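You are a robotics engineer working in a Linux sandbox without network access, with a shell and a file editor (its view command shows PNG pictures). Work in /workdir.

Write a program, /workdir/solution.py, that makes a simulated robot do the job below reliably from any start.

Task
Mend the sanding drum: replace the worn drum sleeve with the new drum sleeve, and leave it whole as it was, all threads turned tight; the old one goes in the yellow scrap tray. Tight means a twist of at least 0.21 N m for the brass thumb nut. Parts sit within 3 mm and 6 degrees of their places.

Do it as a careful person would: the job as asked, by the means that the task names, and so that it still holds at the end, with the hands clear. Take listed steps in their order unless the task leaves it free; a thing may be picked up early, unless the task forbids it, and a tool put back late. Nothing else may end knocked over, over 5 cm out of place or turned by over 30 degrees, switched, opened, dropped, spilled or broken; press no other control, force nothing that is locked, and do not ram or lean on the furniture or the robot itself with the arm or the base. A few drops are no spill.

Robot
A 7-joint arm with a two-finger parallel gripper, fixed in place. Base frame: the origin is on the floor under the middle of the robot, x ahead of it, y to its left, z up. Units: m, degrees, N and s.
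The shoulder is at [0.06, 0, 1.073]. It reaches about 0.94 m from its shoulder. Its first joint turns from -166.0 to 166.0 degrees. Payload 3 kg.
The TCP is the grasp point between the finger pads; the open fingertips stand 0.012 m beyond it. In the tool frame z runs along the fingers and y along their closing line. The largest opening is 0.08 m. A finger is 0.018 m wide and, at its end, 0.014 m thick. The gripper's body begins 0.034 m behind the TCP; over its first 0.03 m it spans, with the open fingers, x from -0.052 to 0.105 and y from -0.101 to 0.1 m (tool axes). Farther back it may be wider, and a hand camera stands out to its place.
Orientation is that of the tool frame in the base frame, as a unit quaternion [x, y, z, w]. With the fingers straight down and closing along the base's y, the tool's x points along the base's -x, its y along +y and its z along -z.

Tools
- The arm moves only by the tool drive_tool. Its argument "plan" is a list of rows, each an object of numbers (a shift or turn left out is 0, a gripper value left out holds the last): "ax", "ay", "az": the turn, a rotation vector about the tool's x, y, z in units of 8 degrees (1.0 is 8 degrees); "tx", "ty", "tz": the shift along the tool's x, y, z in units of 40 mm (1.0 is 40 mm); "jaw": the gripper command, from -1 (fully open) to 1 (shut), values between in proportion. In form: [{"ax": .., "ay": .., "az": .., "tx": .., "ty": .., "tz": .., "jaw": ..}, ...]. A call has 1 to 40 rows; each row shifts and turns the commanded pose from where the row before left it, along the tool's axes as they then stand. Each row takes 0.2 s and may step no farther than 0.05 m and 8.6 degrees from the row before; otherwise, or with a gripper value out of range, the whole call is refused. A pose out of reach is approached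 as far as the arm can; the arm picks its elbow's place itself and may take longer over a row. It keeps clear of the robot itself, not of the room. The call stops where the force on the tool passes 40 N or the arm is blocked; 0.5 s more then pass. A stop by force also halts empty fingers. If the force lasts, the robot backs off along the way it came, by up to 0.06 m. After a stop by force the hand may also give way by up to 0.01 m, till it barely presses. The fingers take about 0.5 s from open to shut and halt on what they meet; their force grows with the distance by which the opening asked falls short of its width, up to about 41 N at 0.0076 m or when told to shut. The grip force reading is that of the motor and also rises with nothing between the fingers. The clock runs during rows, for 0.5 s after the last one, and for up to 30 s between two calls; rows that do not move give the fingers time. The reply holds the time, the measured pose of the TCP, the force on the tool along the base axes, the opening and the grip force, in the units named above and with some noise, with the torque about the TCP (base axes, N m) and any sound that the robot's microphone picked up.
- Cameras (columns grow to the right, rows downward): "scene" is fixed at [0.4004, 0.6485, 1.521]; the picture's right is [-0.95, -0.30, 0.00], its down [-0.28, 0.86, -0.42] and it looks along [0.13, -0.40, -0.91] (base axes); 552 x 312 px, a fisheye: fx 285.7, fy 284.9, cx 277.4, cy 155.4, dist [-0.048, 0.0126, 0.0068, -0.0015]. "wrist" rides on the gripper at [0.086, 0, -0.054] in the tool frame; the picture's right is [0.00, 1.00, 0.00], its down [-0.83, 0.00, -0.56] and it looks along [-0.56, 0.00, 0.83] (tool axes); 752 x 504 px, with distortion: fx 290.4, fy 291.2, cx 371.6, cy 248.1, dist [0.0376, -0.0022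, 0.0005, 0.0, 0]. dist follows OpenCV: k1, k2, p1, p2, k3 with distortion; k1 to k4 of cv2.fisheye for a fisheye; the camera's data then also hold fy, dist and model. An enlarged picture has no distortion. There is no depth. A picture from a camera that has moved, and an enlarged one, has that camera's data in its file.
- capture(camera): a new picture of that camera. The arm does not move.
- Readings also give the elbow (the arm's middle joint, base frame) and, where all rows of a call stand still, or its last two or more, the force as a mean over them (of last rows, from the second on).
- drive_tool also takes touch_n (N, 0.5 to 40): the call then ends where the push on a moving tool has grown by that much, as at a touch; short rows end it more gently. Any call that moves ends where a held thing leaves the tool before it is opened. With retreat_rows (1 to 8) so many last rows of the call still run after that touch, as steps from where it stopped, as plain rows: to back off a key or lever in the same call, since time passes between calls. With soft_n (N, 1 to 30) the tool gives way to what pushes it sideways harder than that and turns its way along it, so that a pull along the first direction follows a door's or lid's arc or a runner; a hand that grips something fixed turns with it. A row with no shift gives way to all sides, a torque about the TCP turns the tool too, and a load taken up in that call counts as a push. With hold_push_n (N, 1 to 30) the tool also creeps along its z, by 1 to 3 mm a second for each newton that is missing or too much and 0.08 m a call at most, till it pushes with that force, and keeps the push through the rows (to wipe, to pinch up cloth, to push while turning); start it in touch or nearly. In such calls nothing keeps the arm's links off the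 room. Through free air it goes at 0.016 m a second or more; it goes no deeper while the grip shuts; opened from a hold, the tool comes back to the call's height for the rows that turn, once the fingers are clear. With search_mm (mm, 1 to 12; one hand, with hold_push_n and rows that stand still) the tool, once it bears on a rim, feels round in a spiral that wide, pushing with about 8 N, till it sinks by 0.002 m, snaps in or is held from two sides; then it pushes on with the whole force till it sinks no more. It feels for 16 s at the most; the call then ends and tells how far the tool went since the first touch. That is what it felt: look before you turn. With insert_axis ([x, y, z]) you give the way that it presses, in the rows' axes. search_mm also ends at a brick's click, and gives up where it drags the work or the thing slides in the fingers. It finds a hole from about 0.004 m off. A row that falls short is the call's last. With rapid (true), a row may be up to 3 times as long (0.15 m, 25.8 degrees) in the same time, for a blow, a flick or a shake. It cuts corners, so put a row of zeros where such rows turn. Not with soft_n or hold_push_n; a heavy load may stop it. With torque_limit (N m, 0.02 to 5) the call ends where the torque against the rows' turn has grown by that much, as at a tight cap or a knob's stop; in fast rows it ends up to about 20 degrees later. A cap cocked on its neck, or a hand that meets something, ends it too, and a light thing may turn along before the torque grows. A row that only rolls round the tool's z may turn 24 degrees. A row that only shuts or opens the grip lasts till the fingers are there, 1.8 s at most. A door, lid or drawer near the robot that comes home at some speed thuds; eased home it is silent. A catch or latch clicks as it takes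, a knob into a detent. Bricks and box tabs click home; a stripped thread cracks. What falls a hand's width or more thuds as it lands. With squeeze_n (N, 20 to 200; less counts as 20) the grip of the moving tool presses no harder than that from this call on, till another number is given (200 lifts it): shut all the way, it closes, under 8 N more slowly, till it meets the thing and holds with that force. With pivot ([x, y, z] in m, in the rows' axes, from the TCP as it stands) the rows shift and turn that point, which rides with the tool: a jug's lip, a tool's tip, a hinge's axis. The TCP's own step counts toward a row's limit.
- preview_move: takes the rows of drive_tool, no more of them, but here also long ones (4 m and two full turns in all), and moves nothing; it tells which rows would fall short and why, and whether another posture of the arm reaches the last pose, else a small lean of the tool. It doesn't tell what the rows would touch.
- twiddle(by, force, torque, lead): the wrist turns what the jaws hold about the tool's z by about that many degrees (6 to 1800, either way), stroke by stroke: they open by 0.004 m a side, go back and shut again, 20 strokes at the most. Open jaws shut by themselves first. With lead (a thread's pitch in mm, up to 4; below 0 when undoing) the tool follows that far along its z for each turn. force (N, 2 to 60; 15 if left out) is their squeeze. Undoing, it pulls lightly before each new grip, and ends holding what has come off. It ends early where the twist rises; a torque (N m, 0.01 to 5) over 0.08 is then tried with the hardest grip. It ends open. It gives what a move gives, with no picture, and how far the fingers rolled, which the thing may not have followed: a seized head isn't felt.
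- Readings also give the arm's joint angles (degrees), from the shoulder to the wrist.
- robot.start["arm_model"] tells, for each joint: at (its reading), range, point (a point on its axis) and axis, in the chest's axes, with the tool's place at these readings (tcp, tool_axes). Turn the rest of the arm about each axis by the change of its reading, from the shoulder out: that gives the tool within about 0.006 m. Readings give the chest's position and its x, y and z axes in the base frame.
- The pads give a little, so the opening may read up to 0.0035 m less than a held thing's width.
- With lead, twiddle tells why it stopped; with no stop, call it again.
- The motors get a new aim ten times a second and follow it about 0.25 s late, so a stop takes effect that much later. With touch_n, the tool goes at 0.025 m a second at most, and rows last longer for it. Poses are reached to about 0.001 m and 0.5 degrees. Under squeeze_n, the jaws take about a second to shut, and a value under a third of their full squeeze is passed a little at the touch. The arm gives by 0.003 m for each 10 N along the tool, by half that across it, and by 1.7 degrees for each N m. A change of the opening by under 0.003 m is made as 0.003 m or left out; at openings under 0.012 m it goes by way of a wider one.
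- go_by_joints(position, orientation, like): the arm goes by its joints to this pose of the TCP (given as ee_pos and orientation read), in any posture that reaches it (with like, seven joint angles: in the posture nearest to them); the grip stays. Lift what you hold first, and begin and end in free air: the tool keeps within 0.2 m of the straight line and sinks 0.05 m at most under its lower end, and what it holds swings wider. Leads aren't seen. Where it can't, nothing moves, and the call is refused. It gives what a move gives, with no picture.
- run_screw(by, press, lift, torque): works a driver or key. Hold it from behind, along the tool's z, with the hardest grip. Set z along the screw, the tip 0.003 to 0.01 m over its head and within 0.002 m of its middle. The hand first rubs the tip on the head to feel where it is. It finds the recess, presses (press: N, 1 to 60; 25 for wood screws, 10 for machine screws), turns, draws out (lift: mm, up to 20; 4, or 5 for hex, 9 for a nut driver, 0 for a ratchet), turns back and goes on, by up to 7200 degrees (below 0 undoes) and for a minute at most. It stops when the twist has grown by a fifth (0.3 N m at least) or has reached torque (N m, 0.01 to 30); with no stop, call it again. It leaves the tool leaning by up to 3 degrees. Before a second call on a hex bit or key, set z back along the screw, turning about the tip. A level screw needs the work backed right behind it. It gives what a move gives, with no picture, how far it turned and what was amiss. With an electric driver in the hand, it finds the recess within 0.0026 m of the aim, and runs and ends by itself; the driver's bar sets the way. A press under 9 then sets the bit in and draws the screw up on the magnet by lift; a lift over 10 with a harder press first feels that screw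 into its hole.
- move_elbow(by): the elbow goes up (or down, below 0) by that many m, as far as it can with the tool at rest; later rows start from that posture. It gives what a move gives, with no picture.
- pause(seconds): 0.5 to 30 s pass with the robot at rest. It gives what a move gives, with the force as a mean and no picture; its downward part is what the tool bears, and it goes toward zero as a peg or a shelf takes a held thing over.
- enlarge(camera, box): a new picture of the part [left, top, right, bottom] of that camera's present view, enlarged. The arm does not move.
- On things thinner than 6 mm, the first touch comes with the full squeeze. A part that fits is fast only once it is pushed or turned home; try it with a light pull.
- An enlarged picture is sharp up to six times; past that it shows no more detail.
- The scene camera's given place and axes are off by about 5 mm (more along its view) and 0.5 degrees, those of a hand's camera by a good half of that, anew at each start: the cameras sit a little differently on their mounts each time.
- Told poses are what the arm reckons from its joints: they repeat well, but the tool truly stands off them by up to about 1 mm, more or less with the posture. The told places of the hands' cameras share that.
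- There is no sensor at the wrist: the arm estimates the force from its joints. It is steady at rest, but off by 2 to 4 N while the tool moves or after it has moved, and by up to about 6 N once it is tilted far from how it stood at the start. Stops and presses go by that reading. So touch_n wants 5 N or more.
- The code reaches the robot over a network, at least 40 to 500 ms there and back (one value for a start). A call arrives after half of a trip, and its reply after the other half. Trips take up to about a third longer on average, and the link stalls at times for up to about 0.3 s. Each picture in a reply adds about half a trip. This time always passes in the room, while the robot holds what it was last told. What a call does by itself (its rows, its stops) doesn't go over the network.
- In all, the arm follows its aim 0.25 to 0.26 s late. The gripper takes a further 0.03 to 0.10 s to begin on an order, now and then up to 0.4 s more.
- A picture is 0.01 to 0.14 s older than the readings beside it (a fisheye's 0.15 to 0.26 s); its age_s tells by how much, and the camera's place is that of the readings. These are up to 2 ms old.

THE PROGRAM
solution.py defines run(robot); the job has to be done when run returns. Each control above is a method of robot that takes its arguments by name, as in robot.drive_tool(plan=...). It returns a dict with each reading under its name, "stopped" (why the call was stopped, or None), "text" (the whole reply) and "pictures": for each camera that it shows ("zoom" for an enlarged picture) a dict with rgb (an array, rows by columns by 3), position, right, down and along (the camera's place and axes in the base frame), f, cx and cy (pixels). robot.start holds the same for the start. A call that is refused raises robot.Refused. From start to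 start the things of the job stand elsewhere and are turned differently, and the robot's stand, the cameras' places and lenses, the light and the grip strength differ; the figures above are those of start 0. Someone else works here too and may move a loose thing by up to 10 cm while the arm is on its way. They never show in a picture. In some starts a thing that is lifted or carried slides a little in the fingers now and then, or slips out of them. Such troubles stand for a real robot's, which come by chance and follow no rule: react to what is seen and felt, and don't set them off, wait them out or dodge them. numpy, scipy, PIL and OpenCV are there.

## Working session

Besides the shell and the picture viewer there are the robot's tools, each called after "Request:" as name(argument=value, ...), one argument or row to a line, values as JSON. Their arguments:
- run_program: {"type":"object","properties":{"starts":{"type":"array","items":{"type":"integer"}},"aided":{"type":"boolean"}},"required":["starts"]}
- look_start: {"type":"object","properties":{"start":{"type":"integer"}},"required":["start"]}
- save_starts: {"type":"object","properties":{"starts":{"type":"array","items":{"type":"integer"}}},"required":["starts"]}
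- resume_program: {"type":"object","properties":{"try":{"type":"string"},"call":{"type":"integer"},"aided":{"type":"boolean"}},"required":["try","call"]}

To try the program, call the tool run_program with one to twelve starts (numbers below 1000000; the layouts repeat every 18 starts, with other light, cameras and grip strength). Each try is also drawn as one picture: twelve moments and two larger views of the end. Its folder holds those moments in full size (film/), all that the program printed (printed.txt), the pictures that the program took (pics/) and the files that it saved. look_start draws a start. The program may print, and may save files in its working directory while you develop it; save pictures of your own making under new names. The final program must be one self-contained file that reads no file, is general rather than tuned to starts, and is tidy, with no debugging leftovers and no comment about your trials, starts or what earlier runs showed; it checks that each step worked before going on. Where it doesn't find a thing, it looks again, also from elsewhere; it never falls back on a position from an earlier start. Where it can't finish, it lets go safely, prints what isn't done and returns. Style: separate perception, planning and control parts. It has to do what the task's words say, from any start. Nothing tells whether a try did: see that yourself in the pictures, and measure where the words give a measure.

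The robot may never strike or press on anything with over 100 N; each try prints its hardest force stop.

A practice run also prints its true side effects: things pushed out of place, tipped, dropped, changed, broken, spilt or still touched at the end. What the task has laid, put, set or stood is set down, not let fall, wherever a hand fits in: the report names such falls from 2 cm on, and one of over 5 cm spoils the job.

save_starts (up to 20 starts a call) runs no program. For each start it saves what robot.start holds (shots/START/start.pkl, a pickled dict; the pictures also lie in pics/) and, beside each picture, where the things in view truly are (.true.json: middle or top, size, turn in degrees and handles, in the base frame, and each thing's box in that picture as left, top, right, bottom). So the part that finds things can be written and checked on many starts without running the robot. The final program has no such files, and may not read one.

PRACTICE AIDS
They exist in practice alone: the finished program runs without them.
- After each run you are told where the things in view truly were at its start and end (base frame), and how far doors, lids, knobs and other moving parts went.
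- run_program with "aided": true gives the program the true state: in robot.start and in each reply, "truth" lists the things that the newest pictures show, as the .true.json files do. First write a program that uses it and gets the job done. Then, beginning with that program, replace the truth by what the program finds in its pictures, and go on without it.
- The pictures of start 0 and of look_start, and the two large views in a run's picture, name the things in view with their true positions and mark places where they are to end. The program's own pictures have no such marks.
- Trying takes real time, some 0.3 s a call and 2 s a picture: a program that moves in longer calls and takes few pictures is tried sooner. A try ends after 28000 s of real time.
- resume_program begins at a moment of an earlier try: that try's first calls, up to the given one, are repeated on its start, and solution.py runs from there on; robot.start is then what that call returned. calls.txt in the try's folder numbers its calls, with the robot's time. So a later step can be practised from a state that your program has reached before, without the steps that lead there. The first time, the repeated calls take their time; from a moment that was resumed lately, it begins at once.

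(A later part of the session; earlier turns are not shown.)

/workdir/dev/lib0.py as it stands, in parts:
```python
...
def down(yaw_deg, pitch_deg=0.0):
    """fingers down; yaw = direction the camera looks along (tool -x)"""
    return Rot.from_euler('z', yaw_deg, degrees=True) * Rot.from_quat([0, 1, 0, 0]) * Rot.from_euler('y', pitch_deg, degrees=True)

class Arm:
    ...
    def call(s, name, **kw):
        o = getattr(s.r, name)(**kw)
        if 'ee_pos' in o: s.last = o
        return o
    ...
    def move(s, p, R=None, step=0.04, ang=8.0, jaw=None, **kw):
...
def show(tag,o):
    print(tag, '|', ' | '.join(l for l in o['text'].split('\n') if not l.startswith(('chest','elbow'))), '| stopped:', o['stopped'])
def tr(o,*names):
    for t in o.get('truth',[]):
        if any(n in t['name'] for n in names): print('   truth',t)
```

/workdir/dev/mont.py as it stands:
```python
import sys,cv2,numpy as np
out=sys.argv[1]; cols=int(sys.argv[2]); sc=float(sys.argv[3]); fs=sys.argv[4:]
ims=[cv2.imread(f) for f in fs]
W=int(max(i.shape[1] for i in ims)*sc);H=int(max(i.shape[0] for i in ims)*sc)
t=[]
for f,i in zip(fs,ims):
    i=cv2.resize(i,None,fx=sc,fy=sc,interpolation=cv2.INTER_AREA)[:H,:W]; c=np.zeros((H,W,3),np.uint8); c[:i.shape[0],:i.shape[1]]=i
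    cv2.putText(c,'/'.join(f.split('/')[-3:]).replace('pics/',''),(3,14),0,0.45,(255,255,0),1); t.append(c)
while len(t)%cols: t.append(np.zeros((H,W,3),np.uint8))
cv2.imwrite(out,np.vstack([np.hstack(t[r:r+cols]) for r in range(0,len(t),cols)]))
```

View /workdir/work/m.png

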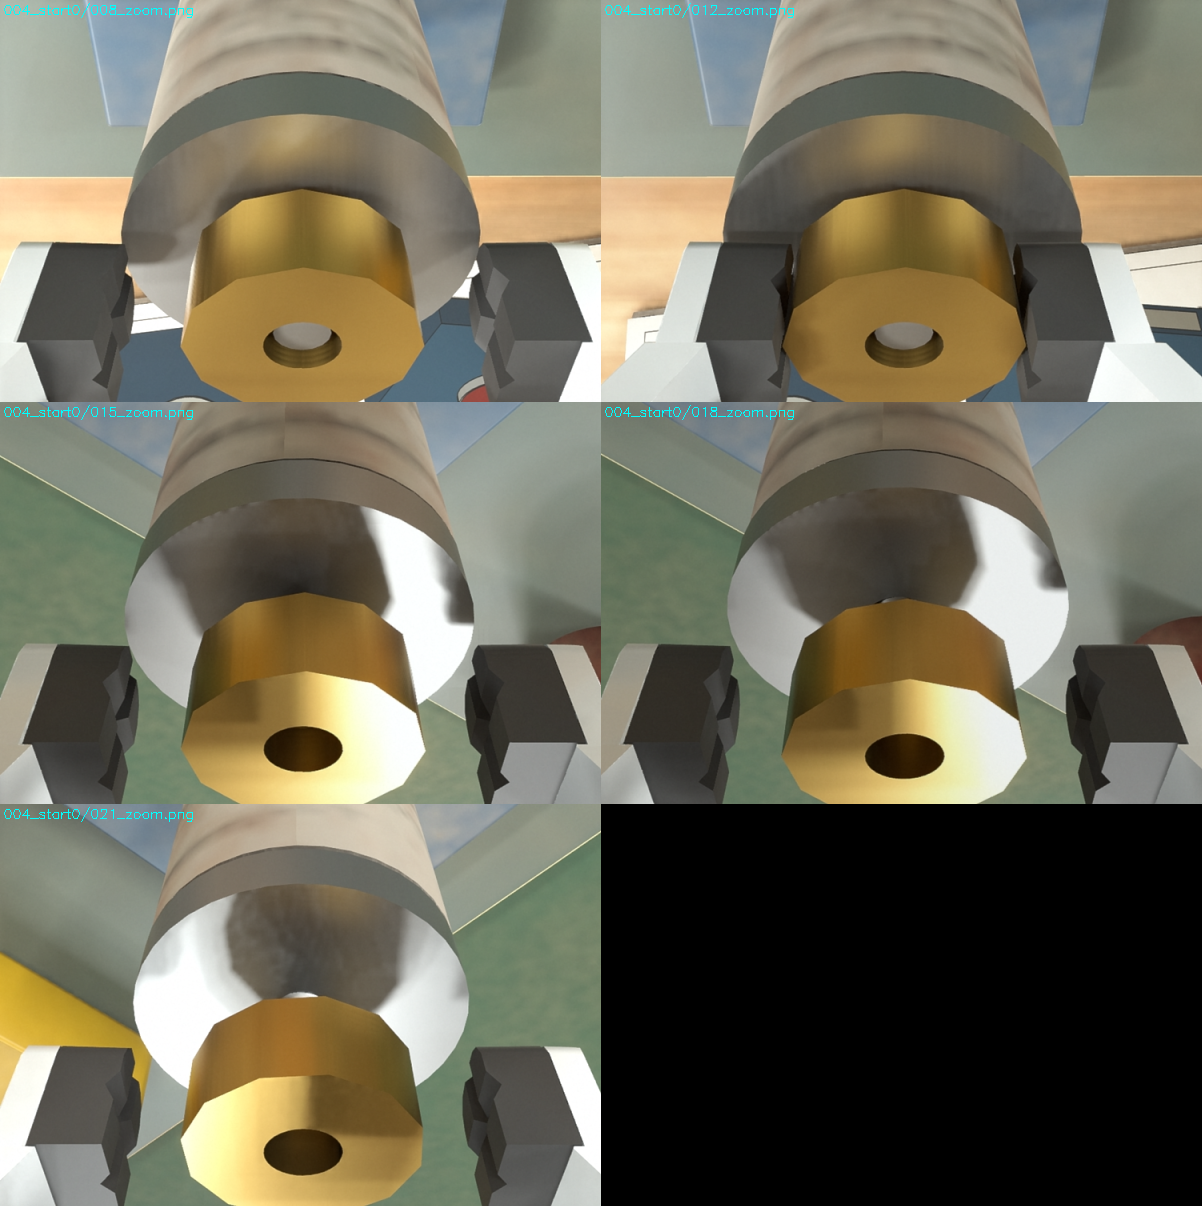

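```bash
cd /workdir; cat > dev/e3.py <<'EOF'
def run(robot):
    a = Arm(robot)
    a.last=a.call('pause',seconds=0.5)
    c = np.array([0.533,0.562,0.888])
    R = down(45)
    o=a.move([0.5332,0.5622,0.8955], R)
    o=a.move([0.5332,0.5622,0.8955], R)
    o=a.call('drive_tool',plan=[dict(jaw=1)],squeeze_n=20); show('grip',o)
    for k in range(4):
        o=a.call('drive_tool',plan=[dict(tz=-0.002/0.04),{},{},{}]); show('pull',o)
    o=a.call('enlarge',camera='wrist',box=[250,230,500,400]); tr(o,'nut','washer','drum')
    o=a.move(a.p+[0,0,0.03],R,step=0.005)
    o=a.call('enlarge',camera='wrist',box=[250,180,500,400]); tr(o,'nut','washer')
    u=np.array([1,1,0])/2**.5; v=np.array([-1,1,0])/2**.5
    pn=c-0.2*u+0.06*v; pw=c-0.2*u-0.06*v
    o=a.move([pn[0],pn[1],0.93],R)
    o=a.move([pn[0],pn[1],0.775],R)
    o=a.move([pn[0],pn[1],0.745],R,step=0.002,touch_n=5); show('touch',o)
    o=a.call('drive_tool',plan=[dict(jaw=-0.3)]); show('open',o)
    o=a.move([pn[0],pn[1],0.79],R,jaw=-1)
    o=a.call('enlarge',camera='wrist',box=[250,180,500,400]); tr(o,'nut','washer')
    o=a.move([pn[0],pn[1],0.93],R)
    o=a.move([c[0],c[1],0.92],R)
    o=a.call('enlarge',camera='wrist',box=[250,180,500,400]); tr(o,'nut','washer')
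    o=a.move([c[0],c[1],0.8765],R,step=0.01)
    o=a.call('drive_tool',plan=[dict(jaw=1)],squeeze_n=20); show('grip',o)
    o=a.call('enlarge',camera='wrist',box=[250,230,500,420]); tr(o,'nut','washer')
    o=a.move(a.p+[0,0,0.04],R,step=0.005)
    show('pause',a.call('pause',seconds=0.5))
    o=a.call('enlarge',camera='wrist',box=[250,180,500,400]); tr(o,'nut','washer','drum')
    o=a.move([pw[0],pw[1],0.93],R)
    o=a.move([pw[0],pw[1],0.775],R)
    o=a.move([pw[0],pw[1],0.745],R,step=0.002,touch_n=5); show('touch',o)
    o=a.call('drive_tool',plan=[dict(jaw=-1)]); show('open',o)
    o=a.move([pw[0],pw[1],0.79],R,jaw=-1)
    o=a.call('enlarge',camera='wrist',box=[250,180,500,400]); tr(o,'nut','washer')
    o=a.move([pw[0],pw[1],0.93],R)
    o=a.move([c[0],c[1],0.91],R)
    o=a.call('enlarge',camera='wrist',box=[250,150,500,400]); tr(o,'nut','washer')
    o=a.move([c[0],c[1],0.857],R,step=0.01)
    o=a.call('drive_tool',plan=[dict(jaw=1)],squeeze_n=20); show('grip',o)
    for k in range(6):
        o=a.call('drive_tool',plan=[dict(tz=-0.003/0.04),{},{},{}]); show('pull',o)
    o=a.call('enlarge',camera='wrist',box=[200,100,550,420]); tr(o,'drum')
EOF
cat dev/lib0.py dev/e3.py > solution.py
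```

```text
(no output)
```

Request:
resume_program(
  try="004_start0",
  call=16,
  aided=true,
)

```text
start 0: the program ran to its end; ended at 311 s after 44 calls; force stops 0; side effects: drum worn is still touched; picture: runs/005_start0/film.png
truly, at the start (base frame, m): new drum sleeve middle [0.643, 0.395, 0.794], turned 166.0 degrees; clamp washer middle [0.534, 0.562, 0.867], turned -45.0 degrees; brass thumb nut middle [0.534, 0.562, 0.88], turned -45.0 degrees; worn drum sleeve middle [0.534, 0.562, 0.825], turned -45.0 degrees; yellow scrap tray top [0.382, 0.714, 0.761], turned -45.0 degrees
truly, at the end (base frame, m): new drum sleeve middle [0.643, 0.395, 0.794], turned 166.0 degrees; worn drum sleeve middle [0.533, 0.562, 0.843], turned -44.0 degrees; yellow scrap tray top [0.382, 0.714, 0.761], turned -45.0 degrees; sanding drum middle [0.533, 0.562, 0.821], turned -44.0 degrees; sanding drum kit board middle [0.534, 0.562, 0.748], turned -45.0 degrees; yellow scrap tray middle [0.382, 0.714, 0.774], turned -45.0 degrees; sanding drum leaflet middle [0.644, 0.814, 0.873], turned -34.0 degrees
 -0.04, -0.14] | gripper_width: 0.0539 | grip_force: 20.3 | joint angles: [40.8, 47.7, 12.1, 78.8, -10.7, 54.5, 10.6] | joints allow a turn about the tool's z of: [130.0, -240.0] | stopped: None
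pull | clock: 305.4 | ee_pos: [0.5337, 0.5627, 0.8667] | orientation: [-0.38, 0.925, 0.003, 0.001] | wrist_force: [-0.1, -0.4, -1.2] | mean force: [-0.12, -0.38, -1.31] | ft_torque: [0.2, -0.04, -0.1] | gripper_width: 0.053 | grip_force: 19.7 | joint angles: [40.8, 47.4, 12.2, 78.8, -10.6, 54.7, 10.6] | joints allow a turn about the tool's z of: [130.0, -240.0] | stopped: None
pull | clock: 307.0 | ee_pos: [0.5337, 0.5627, 0.8695] | orientation: [-0.38, 0.925, 0.003, 0.001] | wrist_force: [-0.4, -0.8, -1.0] | mean force: [-0.42, -0.81, -0.96] | ft_torque: [0.19, -0.03, -0.2] | gripper_width: 0.053 | grip_force: 19.9 | joint angles: [40.8, 47.2, 12.2, 78.8, -10.6, 55.0, 10.6] | joints allow a turn about the tool's z of: [130.0, -240.0] | stopped: None
pull | clock: 308.6 | ee_pos: [0.5336, 0.5625, 0.8727] | orientation: [-0.38, 0.925, 0.003, 0.001] | wrist_force: [-0.2, -1.0, -1.4] | mean force: [-0.11, -0.97, -1.42] | ft_torque: [0.24, -0.02, -0.12] | gripper_width: 0.053 | grip_force: 19.9 | joint angles: [40.7, 46.9, 12.2, 78.8, -10.5, 55.3, 10.5] | joints allow a turn about the tool's z of: [120.0, -240.0] | stopped: None
pull | clock: 310.2 | ee_pos: [0.5339, 0.5625, 0.8756] | orientation: [-0.38, 0.925, 0.003, 0.001] | wrist_force: [-0.7, -0.9, -2.0] | mean force: [-0.76, -0.79, -1.86] | ft_torque: [0.2, -0.07, -0.12] | gripper_width: 0.053 | grip_force: 19.7 | joint angles: [40.7, 46.6, 12.3, 78.7, -10.5, 55.5, 10.5] | joints allow a turn about the tool's z of: [120.0, -240.0] | stopped: None
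   truth {'name': 'new drum sleeve', 'centre': [0.643, 0.395, 0.794], 'size': [0.054, 0.053, 0.074], 'yaw': 166.0, 'tilt': 0, 'foot_top_z': [0.757, 0.831]}
   truth {'name': 'worn drum sleeve', 'centre': [0.533, 0.562, 0.843], 'size': [0.054, 0.053, 0.074], 'yaw': -44.0, 'tilt': 0, 'foot_top_z': [0.806, 0.88]}
   truth {'name': 'sanding drum', 'centre': [0.533, 0.562, 0.821], 'size': [0.12, 0.12, 0.129], 'yaw': -44.0, 'tilt': 0, 'foot_top_z': [0.757, 0.886]}
   truth {'name': 'sanding drum kit board', 'centre': [0.534, 0.562, 0.748], 'size': [0.62, 0.2, 0.017], 'yaw': -45.0, 'tilt': 0, 'foot_top_z': [0.74, 0.757]}
   truth {'name': 'sanding drum leaflet', 'centre': [0.644, 0.814, 0.873], 'size': [0.42, 0.193, 0.265], 'yaw': -34.0, 'tilt': 0, 'foot_top_z': [0.74, 1.005]}
```

```bash
cd /workdir; d=$(ls -d runs/* | tail -1); echo $d; sed -e 's/| joint angles[^|]*//; s/| joints allow[^|]*//; s/| orientation[^|]*//; s/ q \[.*\]//' $d/printed.txt | cut -c1-260;  python3 dev/mont.py work/m.png 3 0.7 $d/pics/*zoom.png
```

```text
runs/005_start0
move -> [0.5332 0.5622 0.8955] got [0.5334 0.5634 0.8957] rot err [-0.11 -0.04 -0.13] F [-0.9, -1.3, 0.6] w 0.0499 stop None t 246.3
move -> [0.5332 0.5622 0.8955] got [0.5329 0.5612 0.8956] rot err [-0.11 -0.04 -0.28] F [1.7, -1.1, 0.1] w 0.0499 stop None t 247.3
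grip | clock: 249.1 | ee_pos: [0.5327, 0.5613, 0.8953] | wrist_force: [1.7, -1.4, -0.1] | mean force: [1.62, -1.32, -0.04] | ft_torque: [0.27, 0.17, -0.17] | gripper_width: 0.0322 | grip_force: 20.8 | stopped: None
pull | clock: 250.7 | ee_pos: [0.5326, 0.5616, 0.8972] | wrist_force: [1.8, -1.6, -0.8] | mean force: [1.83, -1.32, -1.77] | ft_torque: [0.24, 0.15, -0.09] | gripper_width: 0.0322 | grip_force: 20.7 | stopped: None
pull | clock: 252.3 | ee_pos: [0.5327, 0.5618, 0.8995] | wrist_force: [1.2, -1.9, -1.1] | mean force: [1.28, -2.05, -1.16] | ft_torque: [0.26, 0.02, -0.07] | gripper_width: 0.0322 | grip_force: 20.9 | stopped: None
pull | clock: 253.9 | ee_pos: [0.5328, 0.5614, 0.901] | wrist_force: [1.2, -1.3, -1.2] | mean force: [1.15, -1.37, -1.19] | ft_torque: [0.3, 0.1, -0.09] | gripper_width: 0.0322 | grip_force: 20.7 | stopped: None
pull | clock: 255.5 | ee_pos: [0.5323, 0.5614, 0.9036] | wrist_force: [0.7, -1.6, -1.4] | mean force: [0.54, -1.52, -1.28] | ft_torque: [0.26, 0.05, -0.1] | gripper_width: 0.0322 | grip_force: 20.3 | stopped: None
   truth {'name': 'new drum sleeve', 'centre': [0.643, 0.395, 0.794], 'size': [0.054, 0.053, 0.074], 'yaw': 166.0, 'tilt': 0, 'foot_top_z': [0.757, 0.831]}
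   truth {'name': 'clamp washer', 'centre': [0.532, 0.562, 0.867], 'size': [0.055, 0.052, 0.009], 'yaw': -44.0, 'tilt': 0, 'foot_top_z': [0.863, 0.872]}
   truth {'name': 'brass thumb nut', 'centre': [0.533, 0.562, 0.897], 'size': [0.033, 0.033, 0.016], 'yaw': 169.0, 'tilt': 0, 'foot_top_z': [0.889, 0.905]}
   truth {'name': 'worn drum sleeve', 'centre': [0.533, 0.562, 0.825], 'size': [0.054, 0.053, 0.074], 'yaw': -44.0, 'tilt': 0, 'foot_top_z': [0.788, 0.862]}
   truth {'name': 'sanding drum', 'centre': [0.533, 0.562, 0.821], 'size': [0.12, 0.12, 0.129], 'yaw': -44.0, 'tilt': 0, 'foot_top_z': [0.757, 0.886]}
   truth {'name': 'sanding drum kit board', 'centre': [0.534, 0.562, 0.748], 'size': [0.62, 0.2, 0.017], 'yaw': -45.0, 'tilt': 0, 'foot_top_z': [0.74, 0.757]}
   truth {'name': 'sanding drum leaflet', 'centre': [0.644, 0.814, 0.873], 'size': [0.42, 0.193, 0.265], 'yaw': -34.0, 'tilt': 0, 'foot_top_z': [0.74, 1.005]}
move -> [0.5323 0.5614 0.9336] got [0.5327 0.5616 0.9339] rot err [-0.11 -0.04  0.08] F [-0.3, 0.2, -1.5] w 0.0322 stop None t 258.2
   truth {'name': 'clamp washer', 'centre': [0.532, 0.562, 0.867], 'size': [0.055, 0.052, 0.009], 'yaw': -44.0, 'tilt': 0, 'foot_top_z': [0.863, 0.872]}
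   truth {'name': 'brass thumb nut', 'centre': [0.533, 0.562, 0.927], 'size': [0.033, 0.033, 0.016], 'yaw': 169.0, 'tilt': 0, 'foot_top_z': [0.919, 0.935]}
move -> [0.3492 0.463  0.93  ] got [0.3494 0.4618 0.9297] rot err [ 0.26 -0.02 -0.39] F [-1.5, 1.0, -1.2] w 0.0322 stop None t 260.8
move -> [0.3492 0.463  0.775 ] got [0.3492 0.4636 0.7753] rot err [ 0.04 -0.11  0.23] F [-0.9, -0.2, -1.2] w 0.0322 stop None t 262.4
move -> [0.3492 0.463  0.745 ] got [0.3489 0.4632 0.7542] rot err [0.   0.   0.23] F [0.0, -0.9, 1.4] w 0.0319 stop stopped in row 13: the force on the tool changed by as much as was asked; the commanded pose now lies on the row's line, as far along as the too
touch | clock: 265.8 | ee_pos: [0.3489, 0.4632, 0.7542] | wrist_force: [0.0, -0.9, 1.4] | ft_torque: [0.19, -0.08, -0.01] | gripper_width: 0.0319 | grip_force: 21.0 | stopped in row 13: the force on the tool changed by as much as was asked; the commanded pose 
open | clock: 267.0 | ee_pos: [0.3489, 0.4632, 0.7542] | wrist_force: [0.3, -0.3, 0.9] | mean force: [0.3, -0.34, 0.97] | ft_torque: [0.21, -0.07, -0.03] | gripper_width: 0.0521 | grip_force: 0.0 | stopped: None
move -> [0.3492 0.463  0.79  ] got [0.3491 0.4631 0.7897] rot err [0.   0.   0.23] F [-1.1, -1.1, -1.7] w 0.08 stop None t 268.5
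   truth {'name': 'clamp washer', 'centre': [0.532, 0.562, 0.867], 'size': [0.055, 0.052, 0.009], 'yaw': -44.0, 'tilt': 0, 'foot_top_z': [0.863, 0.872]}
   truth {'name': 'brass thumb nut', 'centre': [0.349, 0.464, 0.748], 'size': [0.033, 0.033, 0.016], 'yaw': 168.0, 'tilt': 0, 'foot_top_z': [0.74, 0.756]}
move -> [0.3492 0.463  0.93  ] got [0.3495 0.4625 0.9298] rot err [-0.04  0.11 -0.28] F [-0.3, 0.2, -0.7] w 0.08 stop None t 270.6
move -> [0.533 0.562 0.92 ] got [0.5329 0.5631 0.9212] rot err [ 0.02  0.26 -0.39] F [-1.1, -0.2, 1.4] w 0.08 stop None t 272.6
   truth {'name': 'clamp washer', 'centre': [0.532, 0.562, 0.867], 'size': [0.055, 0.052, 0.009], 'yaw': -44.0, 'tilt': 0, 'foot_top_z': [0.863, 0.872]}
   truth {'name': 'brass thumb nut', 'centre': [0.349, 0.464, 0.748], 'size': [0.033, 0.033, 0.016], 'yaw': 168.0, 'tilt': 0, 'foot_top_z': [0.74, 0.756]}
move -> [0.533  0.562  0.8765] got [0.5334 0.5622 0.8767] rot err [ 0.09 -0.21  0.23] F [-0.9, -0.8, -0.4] w 0.08 stop None t 274.9
grip | clock: 276.9 | ee_pos: [0.533, 0.5619, 0.8761] | wrist_force: [-1.0, -0.7, -0.2] | mean force: [-0.94, -0.81, -0.21] | ft_torque: [0.22, -0.07, -0.2] | gripper_width: 0.0542 | grip_force: 18.1 | stopped: None
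   truth {'name': 'clamp washer', 'centre': [0.533, 0.562, 0.867], 'size': [0.055, 0.052, 0.009], 'yaw': -44.0, 'tilt': 0, 'foot_top_z': [0.863, 0.872]}
   truth {'name': 'brass thumb nut', 'centre': [0.349, 0.464, 0.748], 'size': [0.033, 0.033, 0.016], 'yaw': 168.0, 'tilt': 0, 'foot_top_z': [0.74, 0.756]}
move -> [0.533  0.5619 0.9161] got [0.533  0.5618 0.9155] rot err [-0.04  0.11  0.08] F [-0.1, 1.3, 0.7] w 0.0542 stop None t 280.0
pause | clock: 281.3 | ee_pos: [0.533, 0.5619, 0.9157] | wrist_force: [-0.1, 1.3, 0.8] | mean force: [-0.14, 1.32, 0.75] | ft_torque: [0.1, -0.1, -0.02] | gripper_width: 0.0542 | grip_force: 18.2 | stopped: None
   truth {'name': 'new drum sleeve', 'centre': [0.643, 0.395, 0.794], 'size': [0.054, 0.053, 0.074], 'yaw': 166.0, 'tilt': 0, 'foot_top_z': [0.757, 0.831]}
   truth {'name': 'clamp washer', 'centre': [0.532, 0.562, 0.907], 'size': [0.055, 0.052, 0.009], 'yaw': -44.0, 'tilt': 0, 'foot_top_z': [0.902, 0.912]}
   truth {'name': 'brass thumb nut', 'centre': [0.349, 0.464, 0.748], 'size': [0.033, 0.033, 0.016], 'yaw': 168.0, 'tilt': 0, 'foot_top_z': [0.74, 0.756]}
   truth {'name': 'worn drum sleeve', 'centre': [0.533, 0.562, 0.825], 'size': [0.054, 0.053, 0.074], 'yaw': -44.0, 'tilt': 0, 'foot_top_z': [0.788, 0.862]}
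   truth {'name': 'sanding drum', 'centre': [0.533, 0.562, 0.821], 'size': [0.12, 0.12, 0.129], 'yaw': -44.0, 'tilt': 0, 'foot_top_z': [0.757, 0.886]}
   truth {'name': 'sanding drum kit board', 'centre': [0.534, 0.562, 0.748], 'size': [0.62, 0.2, 0.017], 'yaw': -45.0, 'tilt': 0, 'foot_top_z': [0.74, 0.757]}
   truth {'name': 'sanding drum leaflet', 'centre': [0.644, 0.814, 0.873], 'size': [0.42, 0.193, 0.265], 'yaw': -34.0, 'tilt': 0, 'foot_top_z': [0.74, 1.005]}
move -> [0.434  0.3782 0.93  ] got [0.4334 0.3779 0.9294] rot err [-0.06 -0.15  0.23] F [-0.4, 0.4, -0.4] w 0.0542 stop None t 283.9
move -> [0.434  0.3782 0.775 ] got [0.4341 0.3794 0.7749] rot err [-0.12 -0.3   0.08] F [-2.0, -0.7, 0.4] w 0.0542 stop None t 285.5
move -> [0.434  0.3782 0.745 ] got [0.434  0.3776 0.7535] rot err [ 0.06  0.15 -0.18] F [-1.3, -0.2, 2.1] w 0.0542 stop stopped in row 13: the force on the tool changed by as much as was asked; the commanded pose now lies on the row's line, as far along as the
touch | clock: 288.9 | ee_pos: [0.434, 0.3776, 0.7535] | wrist_force: [-1.3, -0.2, 2.1] | ft_torque: [0.18, -0.06, 0.08] | gripper_width: 0.0542 | grip_force: 17.2 | stopped in row 13: the force on the tool changed by as much as was asked; the commanded pose n
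open | clock: 290.1 | ee_pos: [0.4341, 0.3776, 0.7535] | wrist_force: [-1.0, 0.1, 1.6] | mean force: [-0.98, 0.05, 1.6] | ft_torque: [0.15, -0.07, 0.06] | gripper_width: 0.08 | grip_force: 0.1 | stopped: None
move -> [0.434  0.3782 0.79  ] got [0.434  0.3772 0.79  ] rot err [ 0.06  0.15 -0.13] F [-1.1, -1.4, 0.1] w 0.08 stop None t 291.1
   truth {'name': 'clamp washer', 'centre': [0.433, 0.377, 0.744], 'size': [0.055, 0.052, 0.009], 'yaw': -39.0, 'tilt': 0, 'foot_top_z': [0.74, 0.749]}
   truth {'name': 'brass thumb nut', 'centre': [0.349, 0.464, 0.748], 'size': [0.033, 0.033, 0.016], 'yaw': 168.0, 'tilt': 0, 'foot_top_z': [0.74, 0.756]}
move -> [0.434  0.3782 0.93  ] got [0.4333 0.3782 0.9305] rot err [ 0.04 -0.11 -0.03] F [0.0, -1.6, -0.1] w 0.08 stop None t 293.2
move -> [0.533 0.562 0.91 ] got [0.5337 0.5618 0.9084] rot err [ 0.06  0.15 -0.18] F [-1.3, -3.0, 0.7] w 0.08 stop None t 295.4
   truth {'name': 'clamp washer', 'centre': [0.433, 0.377, 0.744], 'size': [0.055, 0.052, 0.009], 'yaw': -39.0, 'tilt': 0, 'foot_top_z': [0.74, 0.749]}
   truth {'name': 'brass thumb nut', 'centre': [0.349, 0.464, 0.748], 'size': [0.033, 0.033, 0.016], 'yaw': 168.0, 'tilt': 0, 'foot_top_z': [0.74, 0.756]}
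move -> [0.533 0.562 0.857] got [0.5338 0.5629 0.8579] rot err [0.11 0.04 0.33] F [0.4, -1.6, 1.2] w 0.08 stop None t 297.8
grip | clock: 300.0 | ee_pos: [0.5339, 0.5624, 0.8576] | wrist_force: [1.1, -1.3, 0.8] | mean force: [0.94, -1.36, 0.95] | ft_torque: [0.26, 0.06, -0.09] | gripper_width: 0.0539 | grip_force: 19.5 | stopped: None
pull | clock: 301.6 | ee_pos: [0.534, 0.5624, 0.8609] | wrist_force: [0.2, -1.1, -1.5] | mean force: [0.22, -1.14, -1.37] | ft_torque: [0.27, 0.04, -0.05] | gripper_width: 0.0539 | grip_force: 20.0 | stopped: None
pull | clock: 303.3 | ee_pos: [0.534, 0.5623, 0.8636] | wrist_force: [-0.2, -1.1, -1.2] | mean force: [-0.32, -1.06, -1.2] | ft_torque: [0.21, -0.04, -0.14] | gripper_width: 0.0539 | grip_force: 20.3 | stopped: None
pull | clock: 305.4 | ee_pos: [0.5337, 0.5627, 0.8667] | wrist_force: [-0.1, -0.4, -1.2] | mean force: [-0.12, -0.38, -1.31] | ft_torque: [0.2, -0.04, -0.1] | gripper_width: 0.053 | grip_force: 19.7 | stopped: None
pull | clock: 307.0 | ee_pos: [0.5337, 0.5627, 0.8695] | wrist_force: [-0.4, -0.8, -1.0] | mean force: [-0.42, -0.81, -0.96] | ft_torque: [0.19, -0.03, -0.2] | gripper_width: 0.053 | grip_force: 19.9 | stopped: None
pull | clock: 308.6 | ee_pos: [0.5336, 0.5625, 0.8727] | wrist_force: [-0.2, -1.0, -1.4] | mean force: [-0.11, -0.97, -1.42] | ft_torque: [0.24, -0.02, -0.12] | gripper_width: 0.053 | grip_force: 19.9 | stopped: None
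pull | clock: 310.2 | ee_pos: [0.5339, 0.5625, 0.8756] | wrist_force: [-0.7, -0.9, -2.0] | mean force: [-0.76, -0.79, -1.86] | ft_torque: [0.2, -0.07, -0.12] | gripper_width: 0.053 | grip_force: 19.7 | stopped: None
   truth {'name': 'new drum sleeve', 'centre': [0.643, 0.395, 0.794], 'size': [0.054, 0.053, 0.074], 'yaw': 166.0, 'tilt': 0, 'foot_top_z': [0.757, 0.831]}
   truth {'name': 'worn drum sleeve', 'centre': [0.533, 0.562, 0.843], 'size': [0.054, 0.053, 0.074], 'yaw': -44.0, 'tilt': 0, 'foot_top_z': [0.806, 0.88]}
   truth {'name': 'sanding drum', 'centre': [0.533, 0.562, 0.821], 'size': [0.12, 0.12, 0.129], 'yaw': -44.0, 'tilt': 0, 'foot_top_z': [0.757, 0.886]}
   truth {'name': 'sanding drum kit board', 'centre': [0.534, 0.562, 0.748], 'size': [0.62, 0.2, 0.017], 'yaw': -45.0, 'tilt': 0, 'foot_top_z': [0.74, 0.757]}
   truth {'name': 'sanding drum leaflet', 'centre': [0.644, 0.814, 0.873], 'size': [0.42, 0.193, 0.265], 'yaw': -34.0, 'tilt': 0, 'foot_top_z': [0.74, 1.005]}
```

View /workdir/work/m.png

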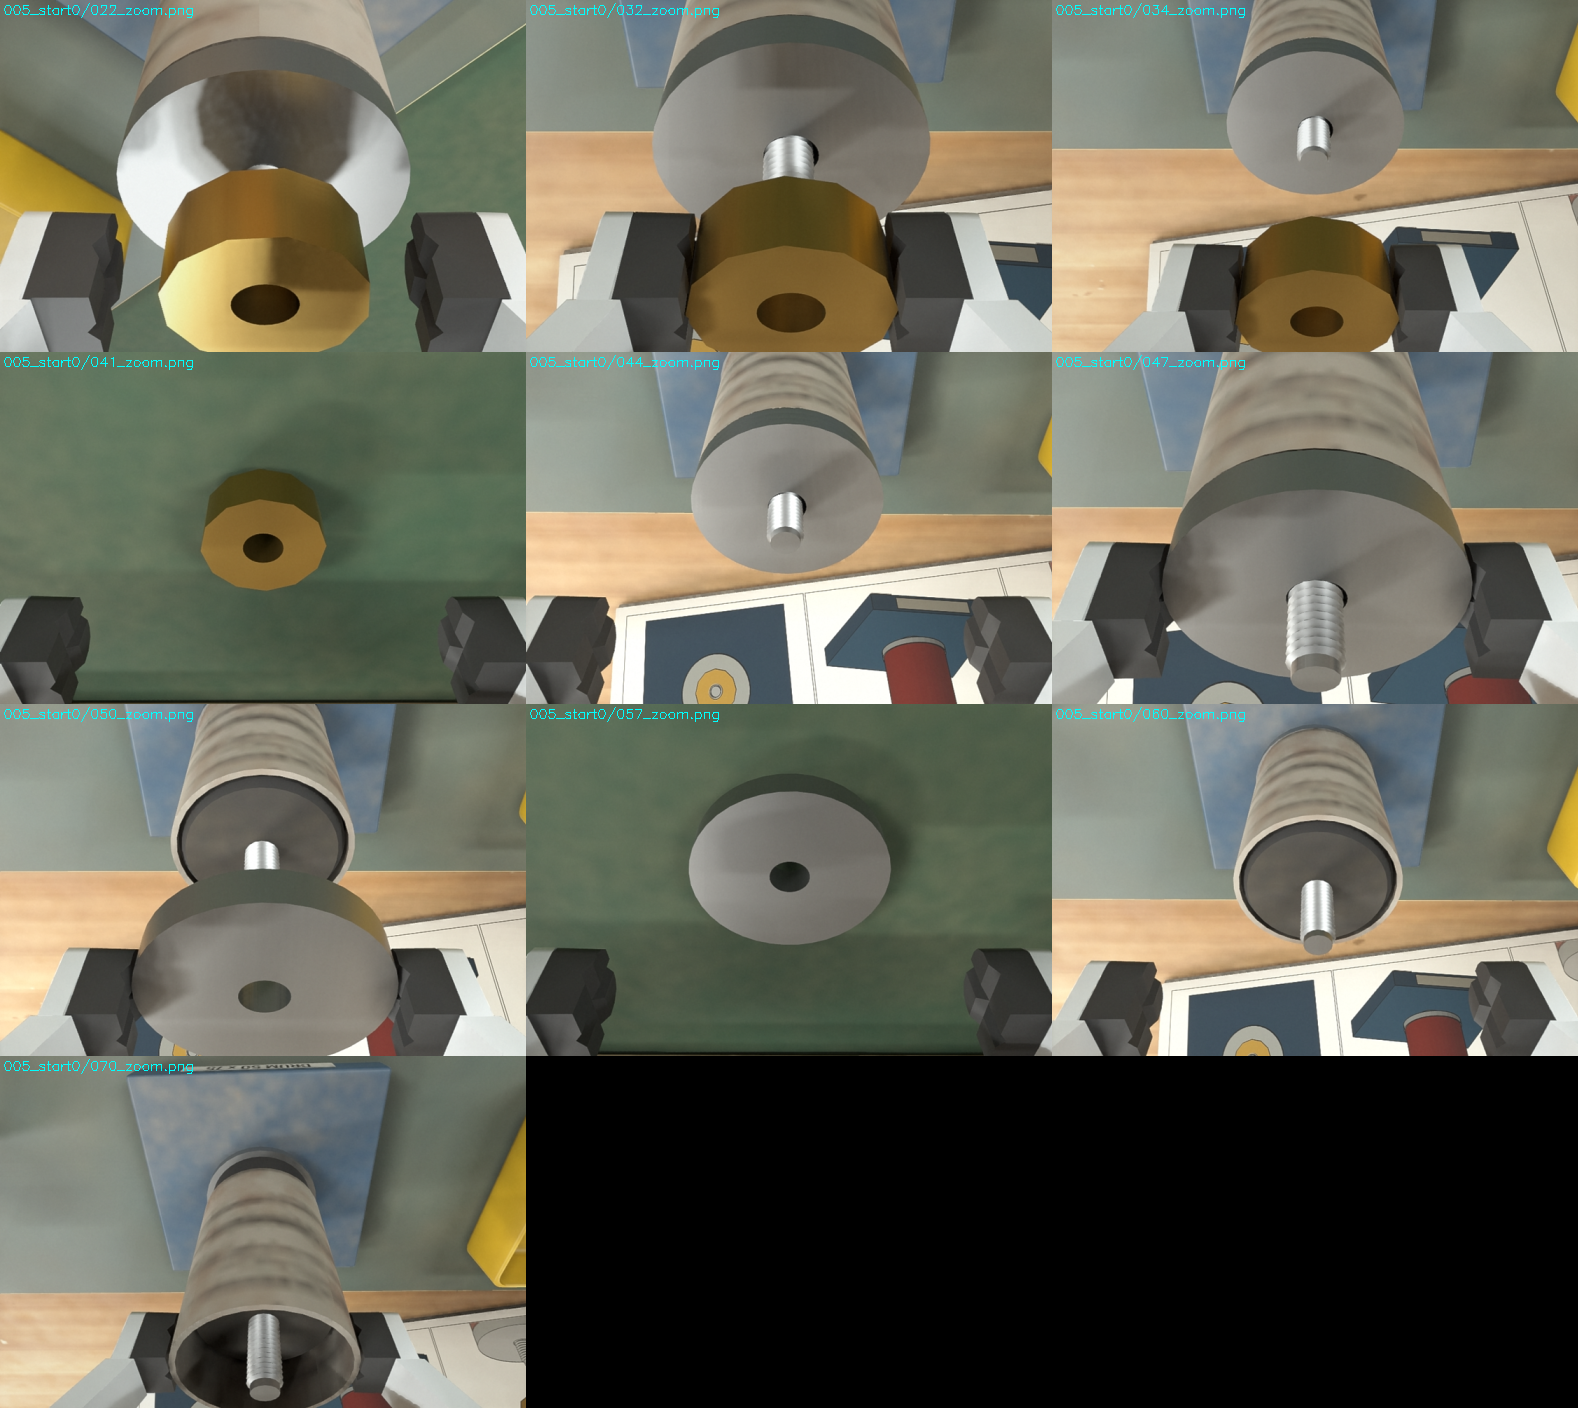

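```bash
cd /workdir; cat > dev/lib1.py <<'EOF'
import numpy as np, cv2, pickle
from scipy.spatial.transform import Rotation as Rot
np.set_printoptions(suppress=True, precision=4, linewidth=200)
def down(yaw_deg, pitch_deg=0.0):
    return Rot.from_euler('z', yaw_deg, degrees=True) * Rot.from_quat([0, 1, 0, 0]) * Rot.from_euler('y', pitch_deg, degrees=True)
class Arm:
    def __init__(s, robot):
        s.r = robot; s.last = robot.start; s.recs=[]
        if 'ee_pos' not in s.last: s.call('pause',seconds=0.5)
        s.sync()
    def sync(s): s.cp=s.p; s.cR=s.R
    def call(s, name, **kw):
        o = getattr(s.r, name)(**kw)
        if 'ee_pos' in o: s.last = o
        return o
    @property
    def p(s): return np.array(s.last['ee_pos'])
    @property
    def R(s): return Rot.from_quat(s.last['orientation'])
    def rows(s, p, R, step=0.04, ang=8.0):
        p0=s.cp; R0=s.cR
        rv = (R0.inv()*R).as_rotvec()
        n = int(max(1, np.ceil(np.linalg.norm(p-p0)/step), np.ceil(np.degrees(np.linalg.norm(rv))/ang)))
        out=[]; Rk=R0
        for k in range(n):
            t = Rk.inv().apply((p-p0)/n)/0.04
            a = np.degrees(rv/n)/8
            out.append(dict(tx=t[0],ty=t[1],tz=t[2],ax=a[0],ay=a[1],az=a[2]))
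            Rk = Rk*Rot.from_rotvec(rv/n)
        return [{k:float(v) for k,v in r.items()} for r in out]
    def move(s, p, R=None, step=0.04, ang=8.0, jaw=None, still=0, quiet=False, **kw):
        R = s.cR if R is None else R; p=np.array(p,float)
        rows = s.rows(p, R, step, ang)+[{}]*still
        if jaw is not None: rows[0]['jaw']=jaw
        for i in range(0,len(rows),40):
            o = s.call('drive_tool', plan=rows[i:i+40], **kw)
            if o['stopped']: break
        s.cp=p; s.cR=R
        if not quiet: print('mv', np.round(p,4), 'e', np.round((s.p-p)*1000,1), np.round(np.degrees((R.inv()*s.R).as_rotvec()),1), 'F',o['wrist_force'],'T',o['ft_torque'][2],'w',o['gripper_width'],'j7',o['joint angles'][6],'t',o['clock'],o['stopped'] or '')
        if o['stopped']: s.sync()
        return o
    def shot(s, tag, box=None):
        o = s.call('capture',camera='wrist') if box is None else s.call('enlarge',camera='wrist',box=box)
        pic=list(o['pictures'].values())[0]
        s.recs.append(dict(tag=tag,pic=pic,p=s.p,q=s.last['orientation'],w=s.last['gripper_width'],truth=o.get('truth'),j=s.last['joint angles']))
        return o
    def save(s): pickle.dump(s.recs,open('recs.pkl','wb'))
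def show(tag,o):
    print(tag, '|', ' | '.join(l for l in o['text'].split('\n') if not l.startswith(('chest','elbow','joint','orient','stopped'))), '|', o['stopped'] or '')
def tr(o,*names):
    for t in o.get('truth',[]):
        if t['name'] in [N[n] for n in names] and 'centre' in t: print('   truth',t['name'],t['centre'],'yaw',t['yaw'],'tilt',t.get('tilt'))
N=dict(nut='brass thumb nut',washer='clamp washer',new='new drum sleeve',worn='worn drum sleeve',drum='sanding drum',tray='yellow scrap tray')
EOF
cat > dev/e4.py <<'EOF'
def run(robot):
    a = Arm(robot)
    c = np.array([0.5332,0.5622,0.888])
    R = down(45)
    o=a.move([a.p[0],a.p[1],0.975],R,step=0.01)
    for k in range(3):
        o=a.call('pause',seconds=0.5); print(a.p)
    o=a.shot('wornheld',[200,50,550,420]); tr(o,'worn','drum')
    t=[0.382,0.714]
    o=a.move(t+[0.975],R)
    for k in range(3):
        o=a.call('pause',seconds=0.5); print(a.p)
    o=a.move(t+[0.85],R,still=3)
    o=a.move(t+[0.82],R,step=0.002,touch_n=5)
    o=a.call('drive_tool',plan=[dict(jaw=-1)])
    o=a.move(t+[0.90],R)
    o=a.shot('tray'); tr(o,'worn')
    o=a.move(t+[0.95],R)
    o=a.move([c[0],c[1],0.95],R)
    o=a.move([c[0],c[1],0.91],R,step=0.01)
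    o=a.shot('bare',[250,120,500,380]); tr(o,'drum')
    o=a.move([c[0],c[1],0.95],R)
    n=[0.643,0.395]
    o=a.move(n+[0.95],R)
    o=a.move(n+[0.85],R)
    o=a.move(n+[0.825],R,step=0.005)
    o=a.call('drive_tool',plan=[dict(jaw=1)],squeeze_n=20); show('grip',o)
    o=a.shot('newheld0',[200,50,550,420]); tr(o,'new')
    o=a.move(n+[0.975],R,step=0.02)
    o=a.move([c[0],c[1],0.975],R)
    o=a.shot('newheld',[200,50,550,420]); tr(o,'new','drum')
    o=a.move([c[0],c[1],0.94],R,step=0.005)
    o=a.shot('newheld2',[200,50,550,420]); tr(o,'new','drum')
    o=a.move([c[0],c[1],0.90],R,step=0.002,touch_n=6)
    o=a.shot('newheld3',[200,50,550,420]); tr(o,'new','drum')
    o=a.move([c[0],c[1],0.85],R,step=0.002,touch_n=6)
    o=a.shot('newheld4',[200,50,550,420]); tr(o,'new','drum')
    a.save()
EOF
cat dev/lib1.py dev/e4.py > solution.py
```

```text
(no output)
```

Request:
resume_program(
  try="005_start0",
  call=44,
  aided=true,
)

```text
start 0: the program ran to its end; ended at 338 s after 33 calls; force stops 0; side effects: drum sleeve is still touched; picture: runs/006_start0/film.png
truly, at the start (base frame, m): new drum sleeve middle [0.643, 0.395, 0.794], turned 166.0 degrees; clamp washer middle [0.534, 0.562, 0.867], turned -45.0 degrees; brass thumb nut middle [0.534, 0.562, 0.88], turned -45.0 degrees; worn drum sleeve middle [0.534, 0.562, 0.825], turned -45.0 degrees; yellow scrap tray top [0.382, 0.714, 0.761], turned -45.0 degrees
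truly, at the end (base frame, m): new drum sleeve middle [0.534, 0.563, 0.899], turned 167.0 degrees; clamp washer middle [0.381, 0.713, 0.765], turned -41.0 degrees; worn drum sleeve middle [0.533, 0.562, 0.825], turned -44.0 degrees; yellow scrap tray top [0.382, 0.714, 0.761], turned -45.0 degrees; sanding drum middle [0.533, 0.562, 0.821], turned -44.0 degrees; sanding drum kit board middle [0.534, 0.562, 0.748], turned -45.0 degrees; yellow scrap tray middle [0.382, 0.714, 0.774], turned -45.0 degrees; sanding drum leaflet middle [0.644, 0.814, 0.873], turned -34.0 degrees
, 0.562, 0.825] yaw -44.0 tilt 0
mv [0.382 0.714 0.95 ] e [ 0.2 -0.3 -1.3] [0.1 0.4 0.1] F [-0.5, 1.1, -0.9] T -0.09 w 0.08 j7 25.1 t 311.9 
mv [0.5332 0.5622 0.95  ] e [-0.2  0.4 -0.8] [-0.   0.4  0.1] F [-0.1, -0.7, 0.4] T -0.03 w 0.08 j7 9.8 t 313.9 
mv [0.5332 0.5622 0.91  ] e [ 0.3 -0.1 -0.7] [0.1 0.4 0.1] F [0.1, -1.0, 0.7] T -0.03 w 0.08 j7 10.3 t 315.5 
   truth sanding drum [0.533, 0.562, 0.821] yaw -44.0 tilt 0
mv [0.5332 0.5622 0.95  ] e [ 0.2 -0.2 -0.7] [0.1 0.4 0.2] F [0.1, -1.3, -0.1] T -0.07 w 0.08 j7 9.9 t 317.1 
mv [0.643 0.395 0.95 ] e [-0.3  0.7  0. ] [ 0.   0.3 -0. ] F [-1.6, -0.4, 0.4] T -0.08 w 0.08 j7 -6.9 t 319.1 
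mv [0.643 0.395 0.85 ] e [-0.5 -0.5  0.3] [ 0.2  0.3 -0. ] F [-2.5, -1.3, -0.2] T -0.15 w 0.08 j7 -5.8 t 320.5 
mv [0.643 0.395 0.825] e [-0.8 -0.6 -0.3] [ 0.1  0.3 -0. ] F [-0.7, 0.3, 2.3] T 0.02 w 0.08 j7 -5.6 t 322.5 
grip | clock: 324.6 | ee_pos: [0.6422, 0.3944, 0.8251] | wrist_force: [-0.9, 0.1, 2.1] | mean force: [-0.7, 0.19, 2.15] | ft_torque: [0.15, -0.17, 0.04] | gripper_width: 0.0533 | grip_force: 19.9 | 
   truth new drum sleeve [0.643, 0.395, 0.794] yaw 167.0 tilt 0
mv [0.643 0.395 0.975] e [-0.3 -0.3 -0.7] [ 0.1  0.4 -0. ] F [-1.9, -1.7, -1.1] T -0.09 w 0.0533 j7 -6.9 t 327.4 
mv [0.5332 0.5622 0.975 ] e [-0.3 -0.1 -0.6] [ 0.2  0.3 -0. ] F [1.6, -1.1, 1.6] T -0.15 w 0.0533 j7 9.8 t 329.4 
   truth new drum sleeve [0.533, 0.563, 0.943] yaw 167.0 tilt 0
   truth sanding drum [0.533, 0.562, 0.821] yaw -44.0 tilt 0
mv [0.5332 0.5622 0.94  ] e [-0.2  0.  -0.9] [ 0.1  0.3 -0. ] F [-0.5, -0.7, 0.5] T -0.07 w 0.0533 j7 10.1 t 332.3 
   truth new drum sleeve [0.534, 0.563, 0.908] yaw 167.0 tilt 0
   truth sanding drum [0.533, 0.562, 0.821] yaw -44.0 tilt 0
mv [0.5332 0.5622 0.9   ] e [-0.1  0.  30. ] [ 0.1  0.3 -0. ] F [-1.4, -0.8, 1.5] T -0.09 w 0.053 j7 10.2 t 335.1 stopped in row 8: the force on the tool changed by as much as was asked; the commanded pose now lies on the row's line, as far along as the tool got
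   truth new drum sleeve [0.534, 0.563, 0.899] yaw 167.0 tilt 0
   truth sanding drum [0.533, 0.562, 0.821] yaw -44.0 tilt 0
mv [0.5332 0.5622 0.85  ] e [ 0.   0.1 80. ] [ 0.1  0.3 -0. ] F [-1.2, -1.1, 1.7] T -0.07 w 0.053 j7 10.2 t 337.1 stopped in row 3: the force on the tool changed by as much as was asked; the commanded pose now lies on the row's line, as far along as the tool got
   truth new drum sleeve [0.534, 0.563, 0.899] yaw 167.0 tilt 0
   truth sanding drum [0.533, 0.562, 0.821] yaw -44.0 tilt 0
```

```bash
cd /workdir; d=$(ls -d runs/* | tail -1); echo $d; head -c 3200 $d/printed.txt;  python3 dev/mont.py work/m.png 3 0.7 $(ls $d/pics/*.png | tail -8); ls $d
```

```text
runs/006_start0
mv [0.4343 0.3794 0.975 ] e [-0.1 -0.1  0.4] [0.1 0.4 0.1] F [-0.7, -1.2, -1.3] T -0.08 w 0.0542 j7 1.8 t 290.3 
[0.4341 0.3792 0.9755]
[0.4341 0.3792 0.9755]
[0.4341 0.3792 0.9755]
   truth worn drum sleeve [0.533, 0.562, 0.825] yaw -44.0 tilt 0
   truth sanding drum [0.533, 0.562, 0.821] yaw -44.0 tilt 0
mv [0.382 0.714 0.975] e [-0.6  0.  -2. ] [0.2 0.4 0.1] F [0.4, -1.8, 0.9] T -0.12 w 0.0542 j7 25.1 t 297.5 
[0.3819 0.7137 0.9737]
[0.3818 0.7137 0.9736]
[0.3818 0.7137 0.9737]
mv [0.382 0.714 0.85 ] e [-0.2 -0.5 -1.3] [0.1 0.4 0.1] F [0.9, -1.8, -0.9] T -0.06 w 0.0542 j7 25.8 t 303.6 
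mv [0.382 0.714 0.82 ] e [ 0.  -0.9 -2.2] [0.2 0.4 0.1] F [-2.2, -0.5, -0.3] T -0.03 w 0.0542 j7 25.8 t 307.6 
mv [0.382 0.714 0.9  ] e [-0.7 -0.5 -1.8] [0.2 0.4 0.1] F [-0.7, -1.1, -2.3] T -0.14 w 0.08 j7 25.6 t 310.2 
   truth worn drum sleeve [0.533, 0.562, 0.825] yaw -44.0 tilt 0
mv [0.382 0.714 0.95 ] e [ 0.2 -0.3 -1.3] [0.1 0.4 0.1] F [-0.5, 1.1, -0.9] T -0.09 w 0.08 j7 25.1 t 311.9 
mv [0.5332 0.5622 0.95  ] e [-0.2  0.4 -0.8] [-0.   0.4  0.1] F [-0.1, -0.7, 0.4] T -0.03 w 0.08 j7 9.8 t 313.9 
mv [0.5332 0.5622 0.91  ] e [ 0.3 -0.1 -0.7] [0.1 0.4 0.1] F [0.1, -1.0, 0.7] T -0.03 w 0.08 j7 10.3 t 315.5 
   truth sanding drum [0.533, 0.562, 0.821] yaw -44.0 tilt 0
mv [0.5332 0.5622 0.95  ] e [ 0.2 -0.2 -0.7] [0.1 0.4 0.2] F [0.1, -1.3, -0.1] T -0.07 w 0.08 j7 9.9 t 317.1 
mv [0.643 0.395 0.95 ] e [-0.3  0.7  0. ] [ 0.   0.3 -0. ] F [-1.6, -0.4, 0.4] T -0.08 w 0.08 j7 -6.9 t 319.1 
mv [0.643 0.395 0.85 ] e [-0.5 -0.5  0.3] [ 0.2  0.3 -0. ] F [-2.5, -1.3, -0.2] T -0.15 w 0.08 j7 -5.8 t 320.5 
mv [0.643 0.395 0.825] e [-0.8 -0.6 -0.3] [ 0.1  0.3 -0. ] F [-0.7, 0.3, 2.3] T 0.02 w 0.08 j7 -5.6 t 322.5 
grip | clock: 324.6 | ee_pos: [0.6422, 0.3944, 0.8251] | wrist_force: [-0.9, 0.1, 2.1] | mean force: [-0.7, 0.19, 2.15] | ft_torque: [0.15, -0.17, 0.04] | gripper_width: 0.0533 | grip_force: 19.9 | 
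   truth new drum sleeve [0.643, 0.395, 0.794] yaw 167.0 tilt 0
mv [0.643 0.395 0.975] e [-0.3 -0.3 -0.7] [ 0.1  0.4 -0. ] F [-1.9, -1.7, -1.1] T -0.09 w 0.0533 j7 -6.9 t 327.4 
mv [0.5332 0.5622 0.975 ] e [-0.3 -0.1 -0.6] [ 0.2  0.3 -0. ] F [1.6, -1.1, 1.6] T -0.15 w 0.0533 j7 9.8 t 329.4 
   truth new drum sleeve [0.533, 0.563, 0.943] yaw 167.0 tilt 0
   truth sanding drum [0.533, 0.562, 0.821] yaw -44.0 tilt 0
mv [0.5332 0.5622 0.94  ] e [-0.2  0.  -0.9] [ 0.1  0.3 -0. ] F [-0.5, -0.7, 0.5] T -0.07 w 0.0533 j7 10.1 t 332.3 
   truth new drum sleeve [0.534, 0.563, 0.908] yaw 167.0 tilt 0
   truth sanding drum [0.533, 0.562, 0.821] yaw -44.0 tilt 0
mv [0.5332 0.5622 0.9   ] e [-0.1  0.  30. ] [ 0.1  0.3 -0. ] F [-1.4, -0.8, 1.5] T -0.09 w 0.053 j7 10.2 t 335.1 stopped in row 8: the force on the tool changed by as much as was asked; the commanded pose now lies on the row's line, as far along as the tool got
   truth new drum sleeve [0.534, 0.563, 0.899] yaw 167.0 tilt 0
   truth sanding drum [0.533, 0.562, 0.821] yaw -44.0 tilt 0
mv [0.5332 0.5622 0.85  ] e [ 0.   0.1 80. ] [ 0.1  0.3 -0. ] F [-1.2, -1.1, 1.7] T -0.07 w 0.053 j7 10.2 t 337.1 stopped in row 3: the force on the tool changed by as much as was asked; the commanded pose now lies on the row's line, as farcalls.txt
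film
film.png
pics
printed.txt
recs.pkl
solution.py
```

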